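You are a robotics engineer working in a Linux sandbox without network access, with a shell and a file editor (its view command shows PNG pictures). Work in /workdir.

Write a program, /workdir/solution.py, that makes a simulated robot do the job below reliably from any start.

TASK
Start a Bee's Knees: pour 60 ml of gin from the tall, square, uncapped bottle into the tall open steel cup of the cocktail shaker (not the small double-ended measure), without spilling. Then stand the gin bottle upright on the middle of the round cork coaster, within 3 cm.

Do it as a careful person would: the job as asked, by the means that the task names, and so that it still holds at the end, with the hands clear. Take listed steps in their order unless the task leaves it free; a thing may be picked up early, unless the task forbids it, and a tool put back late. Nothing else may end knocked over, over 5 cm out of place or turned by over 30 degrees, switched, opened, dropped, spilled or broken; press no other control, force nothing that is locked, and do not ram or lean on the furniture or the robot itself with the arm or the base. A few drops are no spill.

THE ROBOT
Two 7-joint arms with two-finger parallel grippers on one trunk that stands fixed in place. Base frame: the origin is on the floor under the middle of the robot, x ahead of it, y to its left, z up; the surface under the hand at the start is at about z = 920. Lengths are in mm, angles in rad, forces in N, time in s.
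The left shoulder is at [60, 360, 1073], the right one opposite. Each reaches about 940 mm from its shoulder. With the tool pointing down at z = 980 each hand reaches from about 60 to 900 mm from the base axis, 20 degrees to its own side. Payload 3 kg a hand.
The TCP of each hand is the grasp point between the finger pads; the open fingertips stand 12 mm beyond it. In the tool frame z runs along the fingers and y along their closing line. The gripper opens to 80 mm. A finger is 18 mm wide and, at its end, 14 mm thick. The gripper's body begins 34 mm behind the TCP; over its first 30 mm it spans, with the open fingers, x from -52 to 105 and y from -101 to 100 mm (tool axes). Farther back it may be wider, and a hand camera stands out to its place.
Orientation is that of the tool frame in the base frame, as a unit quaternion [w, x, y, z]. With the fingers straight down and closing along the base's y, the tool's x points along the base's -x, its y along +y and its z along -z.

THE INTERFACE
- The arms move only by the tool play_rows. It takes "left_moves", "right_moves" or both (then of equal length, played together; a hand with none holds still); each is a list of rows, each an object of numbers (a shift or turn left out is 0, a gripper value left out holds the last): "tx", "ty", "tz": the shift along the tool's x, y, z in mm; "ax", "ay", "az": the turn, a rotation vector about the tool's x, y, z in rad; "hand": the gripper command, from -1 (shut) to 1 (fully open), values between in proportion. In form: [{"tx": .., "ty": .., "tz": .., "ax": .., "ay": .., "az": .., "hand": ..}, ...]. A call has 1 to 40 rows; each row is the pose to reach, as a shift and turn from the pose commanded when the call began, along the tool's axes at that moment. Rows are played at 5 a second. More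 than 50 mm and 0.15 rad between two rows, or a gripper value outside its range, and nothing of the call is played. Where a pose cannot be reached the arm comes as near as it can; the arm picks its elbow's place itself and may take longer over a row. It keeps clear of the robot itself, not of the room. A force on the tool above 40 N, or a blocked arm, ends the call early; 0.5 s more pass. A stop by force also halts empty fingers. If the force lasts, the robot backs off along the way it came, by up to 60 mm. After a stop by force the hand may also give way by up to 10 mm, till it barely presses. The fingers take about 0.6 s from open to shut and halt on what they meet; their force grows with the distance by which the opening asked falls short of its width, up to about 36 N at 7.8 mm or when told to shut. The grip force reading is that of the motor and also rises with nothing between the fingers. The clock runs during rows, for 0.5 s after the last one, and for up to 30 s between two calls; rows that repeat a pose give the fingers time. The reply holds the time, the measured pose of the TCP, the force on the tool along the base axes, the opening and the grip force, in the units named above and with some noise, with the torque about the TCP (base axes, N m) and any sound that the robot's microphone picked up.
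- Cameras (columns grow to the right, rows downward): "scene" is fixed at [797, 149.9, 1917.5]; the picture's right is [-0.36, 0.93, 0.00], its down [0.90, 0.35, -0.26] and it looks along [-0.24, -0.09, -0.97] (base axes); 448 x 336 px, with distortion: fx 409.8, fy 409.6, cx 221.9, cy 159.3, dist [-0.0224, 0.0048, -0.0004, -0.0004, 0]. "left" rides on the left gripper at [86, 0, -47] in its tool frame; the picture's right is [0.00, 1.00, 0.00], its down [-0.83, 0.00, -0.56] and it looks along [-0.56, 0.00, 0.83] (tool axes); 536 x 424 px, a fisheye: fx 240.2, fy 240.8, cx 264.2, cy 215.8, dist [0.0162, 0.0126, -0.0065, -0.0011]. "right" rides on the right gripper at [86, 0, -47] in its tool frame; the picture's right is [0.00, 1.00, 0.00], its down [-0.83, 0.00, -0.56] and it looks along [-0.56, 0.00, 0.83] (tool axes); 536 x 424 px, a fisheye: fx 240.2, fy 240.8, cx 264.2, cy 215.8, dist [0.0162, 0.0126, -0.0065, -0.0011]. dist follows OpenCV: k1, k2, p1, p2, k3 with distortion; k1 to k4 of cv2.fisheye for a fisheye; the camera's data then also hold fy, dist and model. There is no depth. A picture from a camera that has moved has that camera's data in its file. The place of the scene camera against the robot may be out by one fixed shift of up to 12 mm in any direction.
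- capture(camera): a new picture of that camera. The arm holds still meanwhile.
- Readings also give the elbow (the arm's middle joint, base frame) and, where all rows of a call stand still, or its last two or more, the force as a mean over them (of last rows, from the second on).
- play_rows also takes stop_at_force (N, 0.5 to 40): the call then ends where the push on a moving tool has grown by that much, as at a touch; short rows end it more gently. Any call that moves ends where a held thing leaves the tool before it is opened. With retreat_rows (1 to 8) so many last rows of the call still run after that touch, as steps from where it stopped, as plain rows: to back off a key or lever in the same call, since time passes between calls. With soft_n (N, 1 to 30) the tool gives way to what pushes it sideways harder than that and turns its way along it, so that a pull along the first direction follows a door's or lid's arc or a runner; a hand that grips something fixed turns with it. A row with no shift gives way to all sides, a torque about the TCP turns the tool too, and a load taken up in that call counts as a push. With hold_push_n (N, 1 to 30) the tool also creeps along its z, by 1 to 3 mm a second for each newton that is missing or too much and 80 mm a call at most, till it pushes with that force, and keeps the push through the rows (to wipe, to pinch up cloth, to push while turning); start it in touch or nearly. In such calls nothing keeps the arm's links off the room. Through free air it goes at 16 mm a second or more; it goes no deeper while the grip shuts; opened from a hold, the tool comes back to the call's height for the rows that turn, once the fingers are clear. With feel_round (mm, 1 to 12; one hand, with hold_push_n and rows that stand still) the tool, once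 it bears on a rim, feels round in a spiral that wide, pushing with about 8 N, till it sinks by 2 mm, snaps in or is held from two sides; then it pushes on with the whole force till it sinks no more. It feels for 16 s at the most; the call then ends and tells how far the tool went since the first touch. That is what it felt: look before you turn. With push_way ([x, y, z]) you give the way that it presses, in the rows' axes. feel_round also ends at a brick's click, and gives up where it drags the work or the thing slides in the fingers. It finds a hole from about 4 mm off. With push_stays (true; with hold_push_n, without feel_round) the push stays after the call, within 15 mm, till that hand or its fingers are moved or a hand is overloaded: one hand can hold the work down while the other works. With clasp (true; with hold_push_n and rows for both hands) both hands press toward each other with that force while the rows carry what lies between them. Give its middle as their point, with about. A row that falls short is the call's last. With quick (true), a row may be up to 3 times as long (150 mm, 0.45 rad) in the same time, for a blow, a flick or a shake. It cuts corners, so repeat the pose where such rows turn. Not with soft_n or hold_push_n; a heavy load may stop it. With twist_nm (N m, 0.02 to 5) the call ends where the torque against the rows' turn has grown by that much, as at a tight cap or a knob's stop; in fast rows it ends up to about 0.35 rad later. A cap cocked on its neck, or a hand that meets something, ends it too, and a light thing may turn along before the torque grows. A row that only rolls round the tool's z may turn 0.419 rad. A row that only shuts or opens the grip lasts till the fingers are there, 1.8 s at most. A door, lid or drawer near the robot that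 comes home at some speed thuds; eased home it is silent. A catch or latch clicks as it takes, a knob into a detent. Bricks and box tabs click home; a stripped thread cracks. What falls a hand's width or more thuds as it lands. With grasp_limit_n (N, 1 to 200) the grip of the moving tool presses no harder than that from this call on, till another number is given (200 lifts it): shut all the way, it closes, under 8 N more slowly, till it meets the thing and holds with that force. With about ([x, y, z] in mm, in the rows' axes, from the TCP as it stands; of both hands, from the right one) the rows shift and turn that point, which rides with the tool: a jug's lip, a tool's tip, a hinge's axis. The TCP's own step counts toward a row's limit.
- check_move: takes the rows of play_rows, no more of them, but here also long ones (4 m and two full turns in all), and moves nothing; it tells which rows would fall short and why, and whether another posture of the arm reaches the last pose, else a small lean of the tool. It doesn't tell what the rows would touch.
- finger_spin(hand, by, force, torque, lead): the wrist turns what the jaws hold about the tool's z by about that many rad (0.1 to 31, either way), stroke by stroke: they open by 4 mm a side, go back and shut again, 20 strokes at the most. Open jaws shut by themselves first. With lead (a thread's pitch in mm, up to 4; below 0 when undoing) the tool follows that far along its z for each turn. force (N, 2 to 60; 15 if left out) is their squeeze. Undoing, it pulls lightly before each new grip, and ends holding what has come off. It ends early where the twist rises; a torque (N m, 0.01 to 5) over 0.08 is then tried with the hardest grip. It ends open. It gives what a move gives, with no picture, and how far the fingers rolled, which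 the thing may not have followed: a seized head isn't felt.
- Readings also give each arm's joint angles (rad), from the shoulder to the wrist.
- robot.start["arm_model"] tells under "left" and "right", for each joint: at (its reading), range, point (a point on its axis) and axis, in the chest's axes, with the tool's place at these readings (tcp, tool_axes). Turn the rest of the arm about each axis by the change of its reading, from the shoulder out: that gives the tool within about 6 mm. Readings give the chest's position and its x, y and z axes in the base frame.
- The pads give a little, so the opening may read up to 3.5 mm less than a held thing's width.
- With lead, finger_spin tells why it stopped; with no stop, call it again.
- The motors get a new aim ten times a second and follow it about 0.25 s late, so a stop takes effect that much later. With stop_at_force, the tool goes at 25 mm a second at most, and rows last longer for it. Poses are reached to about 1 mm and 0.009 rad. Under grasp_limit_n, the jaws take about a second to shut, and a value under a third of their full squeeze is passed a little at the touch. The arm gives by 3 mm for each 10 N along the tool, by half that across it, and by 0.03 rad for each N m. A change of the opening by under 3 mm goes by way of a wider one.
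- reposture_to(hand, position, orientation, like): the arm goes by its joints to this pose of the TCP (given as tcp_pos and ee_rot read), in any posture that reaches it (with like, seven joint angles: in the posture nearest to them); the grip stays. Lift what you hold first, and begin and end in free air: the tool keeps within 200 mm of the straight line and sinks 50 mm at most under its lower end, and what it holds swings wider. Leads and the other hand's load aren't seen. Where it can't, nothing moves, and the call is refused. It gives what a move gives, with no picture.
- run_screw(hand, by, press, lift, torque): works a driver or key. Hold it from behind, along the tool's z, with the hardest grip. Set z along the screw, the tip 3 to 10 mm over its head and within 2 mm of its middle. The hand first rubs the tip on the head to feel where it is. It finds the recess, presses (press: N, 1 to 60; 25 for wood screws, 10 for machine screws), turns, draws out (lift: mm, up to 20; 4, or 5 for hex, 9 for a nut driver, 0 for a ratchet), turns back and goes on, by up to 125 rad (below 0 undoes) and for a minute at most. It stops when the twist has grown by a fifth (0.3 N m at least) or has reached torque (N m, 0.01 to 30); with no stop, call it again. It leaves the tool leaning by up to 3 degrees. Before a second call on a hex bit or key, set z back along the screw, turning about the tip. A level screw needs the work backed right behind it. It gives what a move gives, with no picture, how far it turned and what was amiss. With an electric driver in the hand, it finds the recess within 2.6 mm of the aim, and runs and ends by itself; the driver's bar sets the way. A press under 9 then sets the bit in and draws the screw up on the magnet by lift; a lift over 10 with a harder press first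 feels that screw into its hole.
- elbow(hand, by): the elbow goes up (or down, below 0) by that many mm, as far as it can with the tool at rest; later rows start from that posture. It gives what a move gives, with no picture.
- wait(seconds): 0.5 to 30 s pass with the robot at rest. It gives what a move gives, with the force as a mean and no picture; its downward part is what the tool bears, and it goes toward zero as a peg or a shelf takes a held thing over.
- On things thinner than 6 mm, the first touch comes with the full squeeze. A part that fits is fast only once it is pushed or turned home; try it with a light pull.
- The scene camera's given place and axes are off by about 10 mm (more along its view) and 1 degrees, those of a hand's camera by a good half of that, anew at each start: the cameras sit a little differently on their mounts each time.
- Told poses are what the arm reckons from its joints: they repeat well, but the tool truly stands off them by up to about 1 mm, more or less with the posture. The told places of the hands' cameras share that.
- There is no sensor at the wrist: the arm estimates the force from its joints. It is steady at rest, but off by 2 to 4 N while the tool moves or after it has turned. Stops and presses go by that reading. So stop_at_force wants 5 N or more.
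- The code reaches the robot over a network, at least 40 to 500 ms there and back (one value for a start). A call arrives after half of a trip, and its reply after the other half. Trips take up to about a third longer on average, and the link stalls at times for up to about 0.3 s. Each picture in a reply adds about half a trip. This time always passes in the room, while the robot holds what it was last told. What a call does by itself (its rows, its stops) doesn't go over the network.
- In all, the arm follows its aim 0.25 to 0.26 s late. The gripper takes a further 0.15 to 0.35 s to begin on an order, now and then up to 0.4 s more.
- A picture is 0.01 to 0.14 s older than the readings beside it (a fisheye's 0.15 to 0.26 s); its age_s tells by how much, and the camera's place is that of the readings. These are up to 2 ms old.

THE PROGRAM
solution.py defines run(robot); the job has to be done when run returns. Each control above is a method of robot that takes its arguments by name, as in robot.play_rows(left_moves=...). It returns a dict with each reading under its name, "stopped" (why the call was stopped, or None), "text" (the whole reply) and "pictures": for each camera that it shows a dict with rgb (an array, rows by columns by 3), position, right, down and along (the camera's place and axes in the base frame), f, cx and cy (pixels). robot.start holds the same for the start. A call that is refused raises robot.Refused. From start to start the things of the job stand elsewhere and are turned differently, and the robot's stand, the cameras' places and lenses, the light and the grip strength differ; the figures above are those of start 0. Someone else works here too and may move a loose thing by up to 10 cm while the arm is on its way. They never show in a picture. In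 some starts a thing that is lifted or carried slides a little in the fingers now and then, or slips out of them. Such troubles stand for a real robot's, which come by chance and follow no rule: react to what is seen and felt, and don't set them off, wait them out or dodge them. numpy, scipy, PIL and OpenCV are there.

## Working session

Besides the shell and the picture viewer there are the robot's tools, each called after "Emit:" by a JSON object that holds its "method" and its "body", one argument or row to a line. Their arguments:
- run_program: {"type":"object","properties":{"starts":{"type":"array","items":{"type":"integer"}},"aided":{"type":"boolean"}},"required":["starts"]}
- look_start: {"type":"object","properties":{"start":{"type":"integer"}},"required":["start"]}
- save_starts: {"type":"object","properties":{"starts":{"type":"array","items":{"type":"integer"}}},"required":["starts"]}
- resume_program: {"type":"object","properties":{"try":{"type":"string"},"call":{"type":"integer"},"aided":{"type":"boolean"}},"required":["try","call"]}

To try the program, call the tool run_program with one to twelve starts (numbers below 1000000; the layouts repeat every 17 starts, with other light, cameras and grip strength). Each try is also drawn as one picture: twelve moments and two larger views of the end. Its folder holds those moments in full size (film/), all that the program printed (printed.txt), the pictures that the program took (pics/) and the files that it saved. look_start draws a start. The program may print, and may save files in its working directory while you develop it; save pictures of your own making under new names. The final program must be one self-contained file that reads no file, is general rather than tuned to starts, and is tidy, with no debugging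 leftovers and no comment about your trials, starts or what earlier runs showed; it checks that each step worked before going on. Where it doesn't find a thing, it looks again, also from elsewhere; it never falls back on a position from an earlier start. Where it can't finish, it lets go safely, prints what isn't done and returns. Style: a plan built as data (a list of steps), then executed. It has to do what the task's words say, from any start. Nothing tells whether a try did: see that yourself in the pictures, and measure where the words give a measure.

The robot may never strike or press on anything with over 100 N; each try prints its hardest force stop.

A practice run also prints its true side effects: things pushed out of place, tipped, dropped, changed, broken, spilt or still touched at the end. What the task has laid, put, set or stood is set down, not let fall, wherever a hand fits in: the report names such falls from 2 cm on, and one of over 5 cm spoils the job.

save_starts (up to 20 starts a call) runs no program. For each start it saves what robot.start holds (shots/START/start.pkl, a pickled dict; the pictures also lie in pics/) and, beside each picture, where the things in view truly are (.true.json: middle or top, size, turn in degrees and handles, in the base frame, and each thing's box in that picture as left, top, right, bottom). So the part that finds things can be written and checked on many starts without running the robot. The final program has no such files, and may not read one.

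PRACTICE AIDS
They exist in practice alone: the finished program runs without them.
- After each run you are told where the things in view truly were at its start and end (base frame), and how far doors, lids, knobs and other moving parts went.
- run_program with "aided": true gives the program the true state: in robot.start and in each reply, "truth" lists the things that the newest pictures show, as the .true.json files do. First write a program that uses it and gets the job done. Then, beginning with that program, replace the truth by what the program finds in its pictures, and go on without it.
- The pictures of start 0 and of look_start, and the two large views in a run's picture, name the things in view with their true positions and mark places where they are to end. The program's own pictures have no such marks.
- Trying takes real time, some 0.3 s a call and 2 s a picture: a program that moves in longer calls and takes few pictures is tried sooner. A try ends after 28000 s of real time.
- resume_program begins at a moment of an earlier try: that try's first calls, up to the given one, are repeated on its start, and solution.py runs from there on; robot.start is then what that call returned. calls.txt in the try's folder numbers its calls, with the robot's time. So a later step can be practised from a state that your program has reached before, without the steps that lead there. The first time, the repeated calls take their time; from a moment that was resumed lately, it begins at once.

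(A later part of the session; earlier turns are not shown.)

```bash
cd /workdir; cat src/a_head.py src/c4_held.py src/d_hand.py; cat dev/shim.py dev/wrap.py; cat dev/p1.py
```

```text
"""Pour 60 ml of gin into the shaker's cup, then stand the bottle on the coaster.

The hand cameras survey the bar and are calibrated on the way. One hand takes the square
bottle from the side and pours in portions by rolling its wrist. After each portion the
bottle is stood up and the amount is read from the fall of the level in it.
Lengths are in mm, angles in rad, volumes in ml, and places in the base frame.
"""
import itertools
from dataclasses import dataclass
from functools import partial

import cv2
import numpy as np
from scipy import fft, interpolate, ndimage, optimize
from scipy.spatial.transform import Rotation

COUNTER_Z = 920.0
WANTED_ML = 60.0

BOTTLE_HEIGHT = 304.0
BOTTLE_HALF = 38.0
WALL = 3.3              # the glass's thickness
ML_PER_MM = 4.75        # of the level in the bottle
CUP_HEIGHT, CUP_RADIUS = 150.0, 42.5
COASTER_HEIGHT, COASTER_RADIUS = 6.0, 50.0

GRIP_HEIGHT = 140.0     # of the TCP over the bottle's foot
GRIP_SHORT = 9.0        # of the bottle's axis, so that the gripper's body stays off the glass
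STAND_OFF = 65.0        # how far the hand backs away from its grip to be clear
HOVER_LIFT = 230.0      # how far it then rises to be clear of the bottle's top
CARRY_LIFT = 200.0      # of the bottle's foot over the counter
NECK_HEIGHT = 271.0     # where the bottle is taken to be turned
NECK_DIP = np.radians(25.0)
LIP_OVER_RIM = 38.0
POUR_TILT = np.radians(85.0)

UP = np.array([0.0, 0.0, 1.0])
RANDOM = np.random.default_rng(0)


class Trouble(Exception):
    """A step did not work."""


# ---------------------------------------------------------------- geometry

def turn(rotvec):
    return Rotation.from_rotvec(rotvec).as_matrix()


def rotvec_of(matrix):
    return Rotation.from_matrix(matrix).as_rotvec()


def way(heading):
    """The level unit vector(s) of this heading."""
    heading = np.asarray(heading, float)
    return np.stack([np.cos(heading), np.sin(heading), np.zeros_like(heading)], -1)


def level_tool(heading):
    """Tool axes with the fingers level along this heading and the camera on top."""
    along = way(heading)
    up = np.broadcast_to(UP, along.shape)
    return np.stack([up, np.cross(along, up), along], -1)


def over(xy, height):
    """The point at this height over the counter."""
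    return np.array([xy[0], xy[1], COUNTER_Z + height])


def norm(vectors):
    return np.linalg.norm(vectors, axis=-1)


# ---------------------------------------------------------------- the bottle in the hand

SHOULDER = Glass(np.r_[np.arange(130, 170, 2.0), np.arange(170, 283, 1.0)])
BOTTLE_IN_TOOL = np.array([[0.0, 0, 1], [0, -1, 0], [1, 0, 0]])


def tool_of(view):
    """The TCP and the tool's axes when a hand's camera took this picture."""
    tool = view.told_axes @ CAMERA_AXES_IN_TOOL.T
    return view.picture["position"] - tool @ CAMERA_IN_TOOL, tool


def seat_support(view, seats, sigma):
    """How well the hand's view shows the bottle with its foot at each place in the tool frame."""
    tcp, tool = tool_of(view)
    middle = seats.mean(0)
    points, normals, tangents = SHOULDER.outline(view.position, tcp + tool @ middle,
                                                 tool @ BOTTLE_IN_TOOL)
    pixel = norm(points - view.position)[:, None] / view.picture["f"]
    weight = view.sees(points) * view.sees(points + 2 * tool[:, 0])
    points = points + ((seats - middle) @ tool.T)[:, None]
    profile = ((0.7, 0), (0.15, -1.5), (0.15, -3), (-1, (1.5 + 2 * sigma) * pixel))
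    return sum(share * view.support(points + offset * normals, tangents, sigma)
               for share, offset in profile) @ weight / (30 + weight.sum())


def find_seat(view, last):
    """Where the held bottle's foot is in the tool frame, and how well the view shows that."""
    layers = [lattice([-height], (-1, 0, 1), GRIP_SHORT + np.arange(-7, 7.1))
              for height in np.arange(GRIP_HEIGHT - 12, GRIP_HEIGHT + 60)]
    rough = np.concatenate([seat_support(view, layer, 2.5) for layer in layers])
    kept, new = (climb(partial(seat_support, view, sigma=1.0), start, (0.4, 0.4, 0.4), 2)
                 for start in (last, np.vstack(layers)[rough.argmax()]))
    return new if new[1] > kept[1] + 0.025 else kept


def level_support(views, seat, levels):
    """How well each view shows the gin's far edge at each of these heights over the foot."""
    supports = []
    wall = section(np.zeros(61), np.radians(np.linspace(-55, 55, 61)), WALL)
    for view in views:
        tcp, tool = tool_of(view)
        axes = tool @ BOTTLE_IN_TOOL
        edge = (wall - np.outer(wall @ axes[2] / axes[2, 2], UP)) @ axes.T
        points = tcp + tool @ seat + edge + levels[:, None, None] * axes[:, 2]
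        supports.append(view.support(points, 0.3 * np.gradient(edge, axis=0), 1.0).mean(1))
    return np.array(supports)


def find_level(views, seat, low, high):
    """The gin's level between these heights, or None if the views do not show it plainly.

    The views are of the bottle at several tilts, which tells the gin from labels and reflections.
    """
    levels = np.arange(low - 5, high + 4, 0.1)
    supports = level_support(views, seat, levels).mean(0)
    bands = ndimage.gaussian_filter1d(supports, 10) * (levels > low - 2) * (levels < high - 2)
    band = bands.argmax()
    rival = bands[np.abs(levels - levels[band]) > 3.5].max()
    print("READ", levels[band], bands[band], rival)  # DEV
    if bands[band] < max(0.11, 1.1 * rival):
        return None
    # The meniscus shows as a band, whose upper flank is the steadiest mark.
    flank = ndimage.gaussian_filter1d(supports, 6, order=1)[band:band + 35].argmin()
    return levels[band + flank]


# ---------------------------------------------------------------- moving

ROW_KEYS = ("tx", "ty", "tz", "ax", "ay", "az")


def arc(low, high):
    """Points from low to high that go straight up at first and aside near the top."""
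    shares = np.linspace(0, 1, 13)[:, None]
    return low + (high - low) * shares ** [2, 2, 1]


class Link:
    """The robot, with its newest readings."""

    def __init__(self, robot):
        self.robot = robot
        self.readings = dict(robot.start)

    def call(self, control, **arguments):
        try:
            reply = getattr(self.robot, control)(**arguments)
        except self.robot.Refused as refusal:
            raise Trouble(f"{control} was refused: {refusal}") from refusal
        self.readings.update(reply)
        return reply

    def picture(self, camera):
        return self.call("capture", camera=camera)["pictures"][camera]


class Hand:
    """One arm with its gripper."""

    def __init__(self, link, name):
        self.link, self.name = link, name
        self.loaded = False
        self.model = ArmModel(link.readings["arm_model"][name],
                              np.array(link.readings["chest position"]))

    def reading(self, key):
        return np.array(self.link.readings[f"{self.name}_{key}"])

    @property
    def q(self):
        return self.reading("joint angles")

    @property
    def tcp(self):
        return self.reading("tcp_pos")

    @property
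    def tool(self):
        return Rotation.from_quat(np.roll(self.reading("ee_rot"), -1)).as_matrix()

    @property
    def heading(self):
        return np.arctan2(self.tool[1, 2], self.tool[0, 2])

    def balls(self):
        return self.model.balls(self.q[None], self.loaded)

    def row(self, tcp, tool):
        change = np.r_[(tcp - self.tcp) @ self.tool, rotvec_of(self.tool.T @ tool)]
        return dict(zip(ROW_KEYS, change.tolist()))

    def play(self, rows, **options):
        """Plays the rows and tells why they were stopped, if they were."""
        return self.link.call("play_rows", **{f"{self.name}_moves": rows}, **options)["stopped"]

    def slide(self, tcp, tool=None, step=25.0, **options):
        """Moves the tool straight to a pose and tells why it was stopped, if it was."""
        twist = np.zeros(3) if tool is None else rotvec_of(self.tool.T @ tool)
        count = int(min(39, max(norm(tcp - self.tcp) / step, norm(twist) / (0.004 * step)))) + 1
        return self.play([self.row(self.tcp + share * (tcp - self.tcp),
                                   self.tool @ turn(share * twist))
                          for share in np.arange(1, count + 1) / count], **options)

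    def move(self, tcp, tool=None, **options):
        """A slide that has to arrive."""
        self.reach(tcp, partial(self.slide, tcp, tool), options)

    def move_along(self, tcps, tool, **options):
        def onward(**options):
            ahead = tcps[norm(tcps - self.tcp).argmin():]
            return self.play([self.row(tcp, tool) for tcp in ahead], **options)

        self.reach(tcps[-1], onward, options)

    def reach(self, tcp, onward, options):
        """Goes onward to a place. A jolt stops a guarded move once; an obstacle does so again."""
        stopped = onward(**options)
        for _ in range(3 if "stop_at_force" in options else 0):
            stopped_at = self.tcp
            stopped = stopped and onward(**options)
            if norm(self.tcp - stopped_at) < 5:
                break
        self.check_arrival(tcp, stopped)

    def check_arrival(self, tcp, stopped):
        if stopped or norm(self.tcp - tcp) > 12:
            raise Trouble(f"the {self.name} hand did not arrive: {stopped or 'out of reach'}")

    def take_posture(self, q, halvings=2):
        """Goes to a posture by the joints, in two halves if the whole way is refused."""
        tcp, tool = self.model.pose(q)
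        try:
            reply = self.link.call(
                "reposture_to", hand=self.name, position=tcp.tolist(), like=q.tolist(),
                orientation=np.roll(Rotation.from_matrix(tool).as_quat(), 1).tolist())
        except Trouble:
            if not halvings:
                raise
            print("REFUSED", self.q, q)  # DEV
            for part in ((self.q + q) / 2, q):
                self.take_posture(part, halvings - 1)
        else:
            self.check_arrival(tcp, reply["stopped"])

    def follow(self, path):
        """Goes along postures, in stretches that are short and nearly straight."""
        here = 0
        while here < len(path) - 1:
            end = here + 1
            while end + 1 < len(path):
                stretch = path[here:end + 2]
                bow = np.abs(stretch - np.linspace(stretch[0], stretch[-1], len(stretch))).max()
                if bow > 0.04 or np.abs(stretch[-1] - stretch[0]).max() > 1.0:
                    break
                end += 1
            self.take_posture(path[end])
            here = end

    def grip(self, command):
        self.play([{"hand": command}] * 3)

    def rest(self, seconds):
        """Waits, and gives the load that the tool bears, in N."""
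        self.link.call("wait", seconds=seconds)
        return -self.reading("mean force")[2]


import pickle
CL=np.array([(506,-206,45,1038),(435,-305,45,1038),(565,285,26,1037),(703,260,44,993),(690,450,80,1005),(570,-470,70,980),(900,730,35,1120),(705,-795,35,1120),(720,650,45,1070)],float)
LID={808:(703,360,1),368:(547,-260,-1),674:(703,260,1),736:(697,-410,-1),631:(647,-360,-1),787:(653,260,1),407:(653,260,1),515:(703,260,1),837:(897,-310,-1),820:(703,310,1),518:(753,260,1),519:(653,260,1),477:(703,260,1),498:(547,-260,-1),564:(547,-360,-1),888:(797,-360,-1),719:(703,260,1)}
def clutter(s):
    x,y,f=LID[int(s)]; c=CL.copy(); c[:,:2]=(c[:,:2]-[703,260])*f+[x,y]; return c
class Rec:
    def __init__(s,robot):
        s._r=robot; s.start=robot.start; s.Refused=robot.Refused; s.T={}; s.log=[]; s.note('start',{},robot.start)
    def note(s,n,kw,r):
        for t in r.get('truth') or []: s.T[t['name']]=t
        d={k:v for k,v in r.items() if k!='pictures'}; d['pictures']={c:{k:v for k,v in p.items() if k!='rgb'} for c,p in r.get('pictures',{}).items()}
        s.log.append((n,kw,d))
    def __getattr__(s,n):
        def f(**kw):
            r=getattr(s._r,n)(**kw); s.note(n,kw,r); return r
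        return f
    def save(s): pickle.dump(s.log,open('log.pkl','wb'))
np.set_printoptions(linewidth=200,suppress=True,precision=3)

_run=run
def run(robot):
    import builtins,traceback
    robot=Rec(robot); notes=open('notes.txt','w'); _p=builtins.print
    def tprint(*a):
        t=next((r['time'] for n,k,r in robot.log[::-1] if 'time' in r),0); x=[]
        b=robot.T.get('gin bottle')
        if b and a[0]=='SEAT': h=robot.job.hand; x=['true',(np.array(b['centre'])-h.tcp)@h.tool-[152,0,0]]
        if b and a[0] in('REFINED','BAR'): p=robot.job.bar.bottle; x=['err',np.r_[p[:2]-b['centre'][:2],(np.degrees(p[2])-b['yaw']+45)%90-45].round(1)]
        _p(len(robot.log)-1,'%.0fs'%t,*[v.round(2) if isinstance(v,(np.ndarray,np.floating)) else v for v in (*a,*x)],file=notes,flush=True)
        if not a[0].isupper(): _p(len(robot.log)-1,*a)
    globals()['print']=tprint
    try: _run(robot)
    except Exception: _p(traceback.format_exc())
    finally:
        robot.save(); j=robot.job; pickle.dump((j.mounts,j.bare_spots,j.bar and j.bar.clutter),open('cal.pkl','wb'))
import re
def sub(f,*pairs):
    s=open(f).read()
    for a,b in pairs:
        assert s.count(a)==1,(s.count(a),a)
        s=s.replace(a,b)
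    open(f,'w').write(s)
def fn(f,name,new,indent='    '):
    s=open(f).read(); m=re.search(r'^'+indent+r'def '+name+r'\(.*?(?=\n\n+(?:'+indent+r')?[^ \n]|\Z)',s,re.S|re.M); assert m,name
    s=s[:m.start()]+new.strip('\n')+s[m.end():] if new else s[:m.start()]+s[m.end()+2:]
    open(f,'w').write(s)
```

```bash
cd /workdir; cat src/b_arm.py
```

```text
# ---------------------------------------------------------------- the arm's model

# Balls that cover the links, as (link, x, y, z, radius) from the shoulder with all joints
# at zero; y counts toward the robot's middle.
LINK_BALLS = np.array([
    (2, 0, 0, 110, 62), (2, 0, 0, 200, 62), (3, 40, 40, 270, 58), (3, 82, 55, 316, 58),
    (4, 82, -55, 316, 58), (4, 25, -30, 375, 60), (5, 0, 0, 440, 60), (5, 0, 20, 500, 58),
    (5, 0, 72, 570, 40), (5, 0, 85, 635, 42), (5, 0, 80, 700, 54), (6, 0, 5, 700, 50),
    (6, -88, 0, 660, 50), (6, -88, 0, 720, 48), (6, -88, 0, 780, 46)], float)
# Balls that cover the gripper with its camera, as (x, y, z, radius) in the tool frame.
HAND_BALLS = np.array([
    (-5, -68, -62, 42), (-5, 68, -62, 42), (-10, -22, -65, 43), (-10, 22, -65, 43),
    (86, 0, -52, 25), (55, 0, -110, 35), (0, -52, -8, 20), (0, 52, -8, 20)], float)
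# Balls that cover the held bottle, likewise.
BOTTLE_BALLS = np.array(
    [(height - GRIP_HEIGHT, 0, GRIP_SHORT, radius)
     for height, radius in [(60, 46), (110, 46), (160, 46), (200, 42), (250, 18), (290, 15)]]
    + [(12 - GRIP_HEIGHT, y, GRIP_SHORT + z, 14) for y in (-26, 26) for z in (-26, 26)])
STRETCHED_ELBOW = 0.47
WRIST_BEHIND = 207.0


def axis_turns(axis, angles):
    """Rotation matrices about one unit axis, by many angles."""
    cross = np.cross(np.eye(3), axis)
    angles = angles[:, None, None]
    return np.eye(3) + np.sin(angles) * cross + (1 - np.cos(angles)) * (cross @ cross)


class ArmModel:
    """Kinematics and shape of one arm. Postures come as arrays of n by 7 angles."""

    def __init__(self, model, chest):
        self.points = np.array(model["point"]) + chest
        self.axes = np.array(model["axis"]) / norm(model["axis"])[:, None]
        self.tcp = np.array(model["tcp"]) + chest
        self.tool = Rotation.from_matrix(np.array(model["tool_axes"]).T).as_matrix()
        tcp, tool, points, axes, _ = self.forward(-np.array([model["at"]]))
        self.tcp, self.tool, self.points, self.axes = tcp[0], tool[0], points[0], axes[0]
        self.low, self.high = np.array(model["range"]).T
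        self.low[3] = STRETCHED_ELBOW
        self.shoulder = self.points[0]
        self.side = np.sign(self.shoulder[1])
        self.link_balls = self.shoulder + LINK_BALLS[:, 1:4] * [1, -self.side, 1]

    def forward(self, q):
        """The TCP, the tool's axes, the joints' points and axes, and the links' motions."""
        spin, shift = np.tile(np.eye(3), (len(q), 1, 1)), np.zeros((len(q), 3))
        points, axes, links = [], [], []
        for point, axis, angles in zip(self.points, self.axes, q.T):
            points.append(spin @ point + shift)
            axes.append(spin @ axis)
            spin = spin @ axis_turns(axis, angles)
            shift = points[-1] - spin @ point
            links.append((spin, shift))
        return (spin @ self.tcp + shift, spin @ self.tool,
                np.stack(points, 1), np.stack(axes, 1), links)

    def pose(self, q):
        tcp, tool, *_ = self.forward(np.array([q]))
        return tcp[0], tool[0]

    def _converge(self, q, residual, rounds):
        """Damped least squares on residual(tcp, tool), which gives errors and their rows."""
        q = q.copy()
        live = np.arange(len(q))
        for _ in range(rounds):
            if not len(live):
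                break
            tcp, tool, points, axes, _ = self.forward(q[live])
            error, rows = residual(tcp, tool, live)
            jacobian = np.concatenate([np.cross(axes, tcp[:, None] - points) / 300, axes], 2)
            off = norm(error) > 3e-4
            live, error, jacobian = live[off], error[off], jacobian[off][:, :, rows]
            gram = jacobian.transpose(0, 2, 1) @ jacobian + 1e-3 * np.eye(len(rows))
            step = (jacobian @ np.linalg.solve(gram, error[..., None]))[..., 0]
            step /= np.maximum(1, np.abs(step).max(1, initial=0) / 0.4)[:, None]
            q[live] = np.clip(q[live] + step, self.low + 0.03, self.high - 0.03)
        return q, ~np.isin(np.arange(len(q)), live)

    def solve(self, q, tcps, tools, rounds=12):
        """The postures nearest to q that reach these poses, and which of them do."""
        def residual(tcp, tool, live):
            twist = rotvec_of(tools[live] @ tool.transpose(0, 2, 1))
            return np.hstack([(tcps[live] - tcp) / 300, twist]), [0, 1, 2, 3, 4, 5]
        return self._converge(q, residual, rounds)

    def hold_upright(self, q, heights):
        """The postures nearest to q with the camera on top and the TCP at these heights."""
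        def residual(tcp, tool, live):
            lean = np.cross(tool[:, :, 0], UP)
            lean *= (np.arccos(np.clip(tool[:, 2, 0], -1, 1)) / (norm(lean) + 1e-9))[:, None]
            return np.column_stack([(heights[live] - tcp[:, 2]) / 300, lean[:, :2]]), [2, 3, 4]
        return self._converge(q, residual, 20)

    def balls(self, q, loaded):
        """Middles and radii of the balls that cover the arm, the hand and its load."""
        tcp, tool, _, _, links = self.forward(q)
        middles = [links[int(link) - 1][0] @ ball + links[int(link) - 1][1]
                   for link, ball in zip(LINK_BALLS[:, 0], self.link_balls)]
        riding = np.vstack([HAND_BALLS, BOTTLE_BALLS]) if loaded else HAND_BALLS
        middles += [tcp + tool @ ball[:3] for ball in riding]
        return np.stack(middles, 1), np.r_[LINK_BALLS[:, 4], riding[:, 3]]

    def raised(self, tcps, tools, rise):
        """Where a lift ends, which curves toward the shoulder if the arm is stretched."""
        inward = (self.shoulder - tcps + WRIST_BEHIND * tools[..., 2]) * [1, 1, 0]
        height = tcps[..., 2] + rise + 88 - self.shoulder[2]
        reach = np.sqrt(np.maximum(660 ** 2 - height ** 2, 0))
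        return tcps + rise * UP + inward * np.clip(1 - reach / norm(inward), 0, None)[..., None]

    def joint_room(self, q):
        return np.minimum(q - self.low, self.high - q).min(1)


# ---------------------------------------------------------------- planning

ALL_HEADINGS = np.radians(np.arange(-180, 180, 4))
MAST = (-160.0, 0.0, 40.0, 2000.0)
FIRST_WRIST_BALL, FIRST_HAND_BALL = 8, len(LINK_BALLS)
FIRST_BOTTLE_BALL = len(LINK_BALLS) + len(HAND_BALLS)


def post_gaps(middles, radii, posts):
    """The least gap of each posture's balls to upright posts (x, y, radius, top z)."""
    posts = np.reshape(posts, (-1, 4))
    aside = np.hypot(middles[..., 0, None] - posts[:, 0],
                     middles[..., 1, None] - posts[:, 1]) - posts[:, 2]
    above = middles[..., 2, None] - posts[:, 3]
    gaps = np.hypot(np.maximum(aside, 0), np.maximum(above, 0)) - radii[:, None]
    return gaps.min((1, 2), initial=1e3)


def ball_gaps(middles, radii, other_middles, other_radii):
    gaps = norm(middles[:, :, None] - other_middles[:, None]) - other_radii
    return (gaps.min(2) - radii).min(1)


@dataclass
class Stations:
    """Ways to do one piece of work, each with the postures that belong to it."""
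    heading: np.ndarray
    roll: np.ndarray        # the sense in which the wrist turns to pour
    can_rest: np.ndarray    # whether the bottle can be lowered onto the counter there
    at: np.ndarray
    lifted: np.ndarray      # with the bottle, over the place
    back: np.ndarray        # without it, backed off
    hover: np.ndarray       # over that
    cost: np.ndarray

    @classmethod
    def only(cls, q):
        """The one station at which the arm stands, with the bottle lifted."""
        return cls(*np.zeros((3, 1)), *[q[None]] * 4, np.zeros(1))

    def __getitem__(self, index):
        return Stations(**{name: value[index] for name, value in vars(self).items()})

    def __len__(self):
        return len(self.cost)


class Planner:
    """Plans one arm's postures among the things on the counter and the resting arm."""

    def __init__(self, arm, other_balls, clutter, cup=None):
        self.arm, self.other, self.clutter, self.cup = arm, other_balls, list(clutter), cup
        self.cup_posts = [] if cup is None else [(*cup, CUP_RADIUS, COUNTER_Z + CUP_HEIGHT)]
        self.body = [MAST, (*arm.shoulder[:2] * [1, -1], 120.0, arm.shoulder[2] + 70)]
        self.column = (*arm.shoulder[:2], 105.0, arm.shoulder[2] + 60)

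    def gap(self, q, loaded, posts=(), arm_posts=(), pouring=False):
        """Free room round each posture; arm_posts count for the links alone."""
        middles, radii = self.arm.balls(q, loaded)

        def part(start, stop):
            return middles[:, start:stop], radii[start:stop]

        things = np.minimum.reduce([
            post_gaps(middles, radii, self.clutter + list(posts)),
            post_gaps(*part(0, FIRST_HAND_BALL if pouring else None), self.cup_posts),
            post_gaps(*part(0, FIRST_HAND_BALL), arm_posts),
            (middles[..., 2] - radii)[:, :FIRST_BOTTLE_BALL].min(1) - COUNTER_Z - 40])
        robot = np.minimum.reduce([
            post_gaps(middles, radii, self.body),
            post_gaps(*part(FIRST_WRIST_BALL, None), self.column),
            ball_gaps(*part(FIRST_WRIST_BALL, FIRST_HAND_BALL), *part(0, 2)),
            ball_gaps(*part(FIRST_HAND_BALL, None), *part(0, FIRST_WRIST_BALL)) - 25,
            ball_gaps(middles, radii, self.other[0][:, ::2], self.other[1][::2]) - 40])
        return np.minimum(things, 2 * robot + 10)

    def _postures(self, tcps, tools, tries):
        """Distinct postures that reach these poses, with the index of the pose of each."""
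        wrists = norm(tcps - WRIST_BEHIND * tools[:, :, 2] - self.arm.shoulder)
        in_reach = np.flatnonzero(wrists < 810)
        index = np.repeat(in_reach, tries // max(len(in_reach), 3))
        seeds = RANDOM.uniform(self.arm.low, self.arm.high, (len(index), 7))
        q, good = self.arm.solve(seeds, tcps[index], tools[index], 45)
        q, index = q[good], index[good]
        _, first = np.unique(np.column_stack([index, np.round(q / 0.15)]), axis=0,
                             return_index=True)
        return q[first], index[first]

    def _cost(self, q, **gap_arguments):
        """How tight each posture is: 0 with room to spare, infinite with too little."""
        gap, room = self.gap(q, **gap_arguments), self.arm.joint_room(q)
        wrist_bend = np.abs(q[:, 5])
        cost = np.clip(1 - np.c_[gap / 45, room / 0.3, wrist_bend / 0.3], 0, None) ** 2 @ [8, 6, 6]
        return np.where((gap > 6) & (room > 0.06), cost, np.inf)

    def _slide(self, q, shifts, spin=0.0, **gap_arguments):
        """Follows shifts of the tool and a spin about the vertical: last postures and cost."""
        tcps, tools, *_ = self.arm.forward(q)
        cost = self._cost(q, **gap_arguments)
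        for count, shift in enumerate(shifts, 1):
            onward, good = self.arm.solve(q, tcps + shift,
                                          turn(UP * spin * count / len(shifts)) @ tools)
            good &= np.abs(onward - q).max(1) < 0.45
            q = onward
            cost = np.where(good, np.maximum(cost, self._cost(q, **gap_arguments)), np.inf)
        return q, cost

    def _lift(self, q, rise, **gap_arguments):
        tcps, tools, *_ = self.arm.forward(q)
        shift = self.arm.raised(tcps, tools, rise) - tcps
        return self._slide(q, [shift * [share ** 2, share ** 2, share]
                               for share in (0.2, 0.4, 0.6, 0.8, 1)], **gap_arguments)

    def _withdraw(self, q, headings, xy, rise):
        """Follows the empty hand back from the bottle and up: both postures and the cost."""
        back, cost = self._slide(q, [-share * STAND_OFF * way(headings) for share in (0.5, 1)],
                                 loaded=False, arm_posts=bottle_posts(xy))
        hover, cost_up = self._lift(back, rise, loaded=False, arm_posts=bottle_posts(xy))
        return back, hover, np.maximum(cost, cost_up)

    @staticmethod
    def _rank(**fields):
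        blank = np.zeros(len(fields["cost"]))
        stations = Stations(**{"roll": blank, "can_rest": blank, **fields})
        return stations[np.argsort(stations.cost)[:min(400, np.isfinite(stations.cost).sum())]]

    def stands(self, xy, floor, headings=ALL_HEADINGS):
        """Ways to take up, or set down, the bottle with its foot at this place and height."""
        tcps = over(xy, floor + GRIP_HEIGHT) - GRIP_SHORT * way(headings)
        q, index = self._postures(tcps, level_tool(headings), 1000)
        headings = headings[index]
        lifted, cost = self._lift(q, CARRY_LIFT - floor, loaded=True)
        back, hover, cost_back = self._withdraw(q, headings, xy, HOVER_LIFT)
        return self._rank(heading=headings, at=q, lifted=lifted, back=back, hover=hover,
                          cost=np.maximum(cost, cost_back))

    def pours(self, can_stand):
        """Ways to hold the bottle beside the cup so that a roll of the wrist pours into it."""
        headings, rolls = lattice(ALL_HEADINGS, (-1, 1)).T
        tcps = np.array([pour_place(self.cup, heading, roll, GRIP_HEIGHT, GRIP_SHORT)
                         for heading, roll in zip(headings, rolls)])
        q, index = self._postures(tcps, level_tool(headings), 2000)
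        lifted, cost = self._lift(q, COUNTER_Z + GRIP_HEIGHT + CARRY_LIFT - tcps[0, 2],
                                  loaded=True)
        for tilt in np.radians([25, 45, 65, 89]):
            rolled = q + np.outer(rolls[index] * tilt, self.wrist_roll())
            cost = np.maximum(cost, self._cost(rolled, loaded=True, pouring=True))
        _, cost_down = self._slide(q, [(COUNTER_Z + GRIP_HEIGHT - tcps[0, 2]) * UP], loaded=True)
        can_rest = np.array([can_stand(tcp[:2]) for tcp in tcps])[index] & np.isfinite(cost_down)
        return self._rank(heading=headings[index], roll=rolls[index], can_rest=can_rest, at=q,
                          lifted=lifted, back=q, hover=lifted,
                          cost=np.where(can_rest, np.maximum(cost, cost_down), cost + 7))

    def spins(self, xy, floor, spin):
        """Ways to take the bottle by its neck and spin it by this much where it stands."""
        tcps = np.tile(over(xy, floor + NECK_HEIGHT), (len(ALL_HEADINGS), 1))
        q, index = self._postures(tcps, level_tool(ALL_HEADINGS) @ turn([0, -NECK_DIP, 0]), 600)
        headings = ALL_HEADINGS[index]
        rise = GRIP_HEIGHT + HOVER_LIFT - NECK_HEIGHT
        back, hover, cost_in = self._withdraw(q, headings, xy, rise)
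        end, cost = self._slide(q, np.zeros((6, 3)), spin, loaded=False)
        *_, cost_out = self._withdraw(end, headings + spin, xy, rise)
        return self._rank(heading=headings, at=q, lifted=end, back=back, hover=hover,
                          cost=np.maximum.reduce([cost_in, cost, cost_out]))

    def wrist_roll(self):
        """The change of the joints that rolls the tool by one rad about its z."""
        return np.r_[np.zeros(6), np.sign(self.arm.axes[6] @ self.arm.tool[:, 2])]

    def carry(self, start, goal):
        """Postures from start to goal that keep the bottle upright and high, or None."""
        count = int(np.abs(goal - start).max() / 0.06) + 2
        heights = np.linspace(self.arm.pose(start)[0][2], self.arm.pose(goal)[0][2], count)
        path, good = self.arm.hold_upright(np.linspace(start, goal, count), heights)
        if not good.all() or np.abs(np.diff(path, axis=0)).max() > 0.25:
            return None
        return path if self.gap(path, True).min() > 4 else None

    def chain(self, legs):
        """The cheapest stations, one of each leg, that carries can join, and their cost."""
        if not all(len(leg) for leg in legs):
            return None, np.inf
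        links = [0.25 * norm(a.lifted[:, None] - b.lifted) ** 2 for a, b in zip(legs, legs[1:])]
        for _ in range(60):
            total, came_from = legs[0].cost, []
            for link, leg in zip(links, legs[1:]):
                came_from.append((total[:, None] + link).argmin(0))
                total = (total[:, None] + link).min(0) + leg.cost
            if not np.isfinite(total.min()):
                break
            picks = [total.argmin()]
            for earlier in reversed(came_from):
                picks.insert(0, earlier[picks[0]])
            chosen = [leg[pick] for leg, pick in zip(legs, picks)]
            broken = [k for k in range(len(links))
                      if self.carry(chosen[k].lifted, chosen[k + 1].lifted) is None]
            if not broken:
                return chosen, total.min()
            for k in broken:
                alike = [norm(legs[j].lifted - chosen[j].lifted) < 0.5 for j in (k, k + 1)]
                links[k][np.ix_(*alike)] = np.inf
        return None, np.inf

    def travel(self, start, goal, posts):
        """Postures from start to goal for the empty hand, well off everything, or None."""
        ends = np.array([start, goal])
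        end_gaps = self.gap(ends, False, posts)
        end_gaps -= 0.2 * np.abs(end_gaps) + 2

        def line(a, b):
            return np.linspace(a, b, int(np.abs(b - a).max() / 0.05) + 2)

        def free(a, b):
            path = line(a, b)
            from_ends = np.abs(path[:, None] - ends).max(2)
            wanted = np.minimum(45, (end_gaps + 30 * from_ends).min(1))
            return (self.gap(path, False, posts) >= wanted).all()

        trees = [[(start, None)], [(goal, None)]]
        corners = [start, goal] if free(start, goal) else None
        for attempt in range(1500):
            if corners:
                break
            grown, facing = trees[attempt % 2], trees[1 - attempt % 2]
            aim = RANDOM.uniform(self.arm.low + 0.1, self.arm.high - 0.1)
            near = min(grown, key=lambda node: norm(node[0] - aim))
            new = near[0] + (aim - near[0]) * min(1, 0.8 / norm(aim - near[0]))
            if not free(near[0], new):
                continue
            grown.append((new, near))
            mate = min(facing, key=lambda node: norm(node[0] - new))
            if free(new, mate[0]):
                halves = [list(lineage(grown[-1])), list(lineage(mate))]
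                corners = halves[attempt % 2][::-1] + halves[1 - attempt % 2]
        if not corners:
            return None
        route, here = [start], 0
        while here < len(corners) - 1:
            here = next(k for k in range(len(corners) - 1, here, -1)
                        if k == here + 1 or free(corners[here], corners[k]))
            route.append(corners[here])
        return np.vstack([line(a, b) for a, b in zip(route, route[1:])])


def lineage(node):
    while node:
        yield node[0]
        node = node[1]


def bottle_posts(xy):
    return [(xy[0], xy[1], 48.0, COUNTER_Z + 235), (xy[0], xy[1], 18.0, COUNTER_Z + BOTTLE_HEIGHT)]


def pour_place(cup, heading, roll, grip_height, mouth_ahead):
    """Where the TCP stands so that the tilted bottle's lip is over the cup."""
    tool = level_tool(heading) @ turn([0, 0, roll * POUR_TILT])
    lip = np.array([BOTTLE_HEIGHT - grip_height + 6, roll * 12.0, mouth_ahead])
    return over(cup, CUP_HEIGHT + LIP_OVER_RIM) - tool @ lip
```

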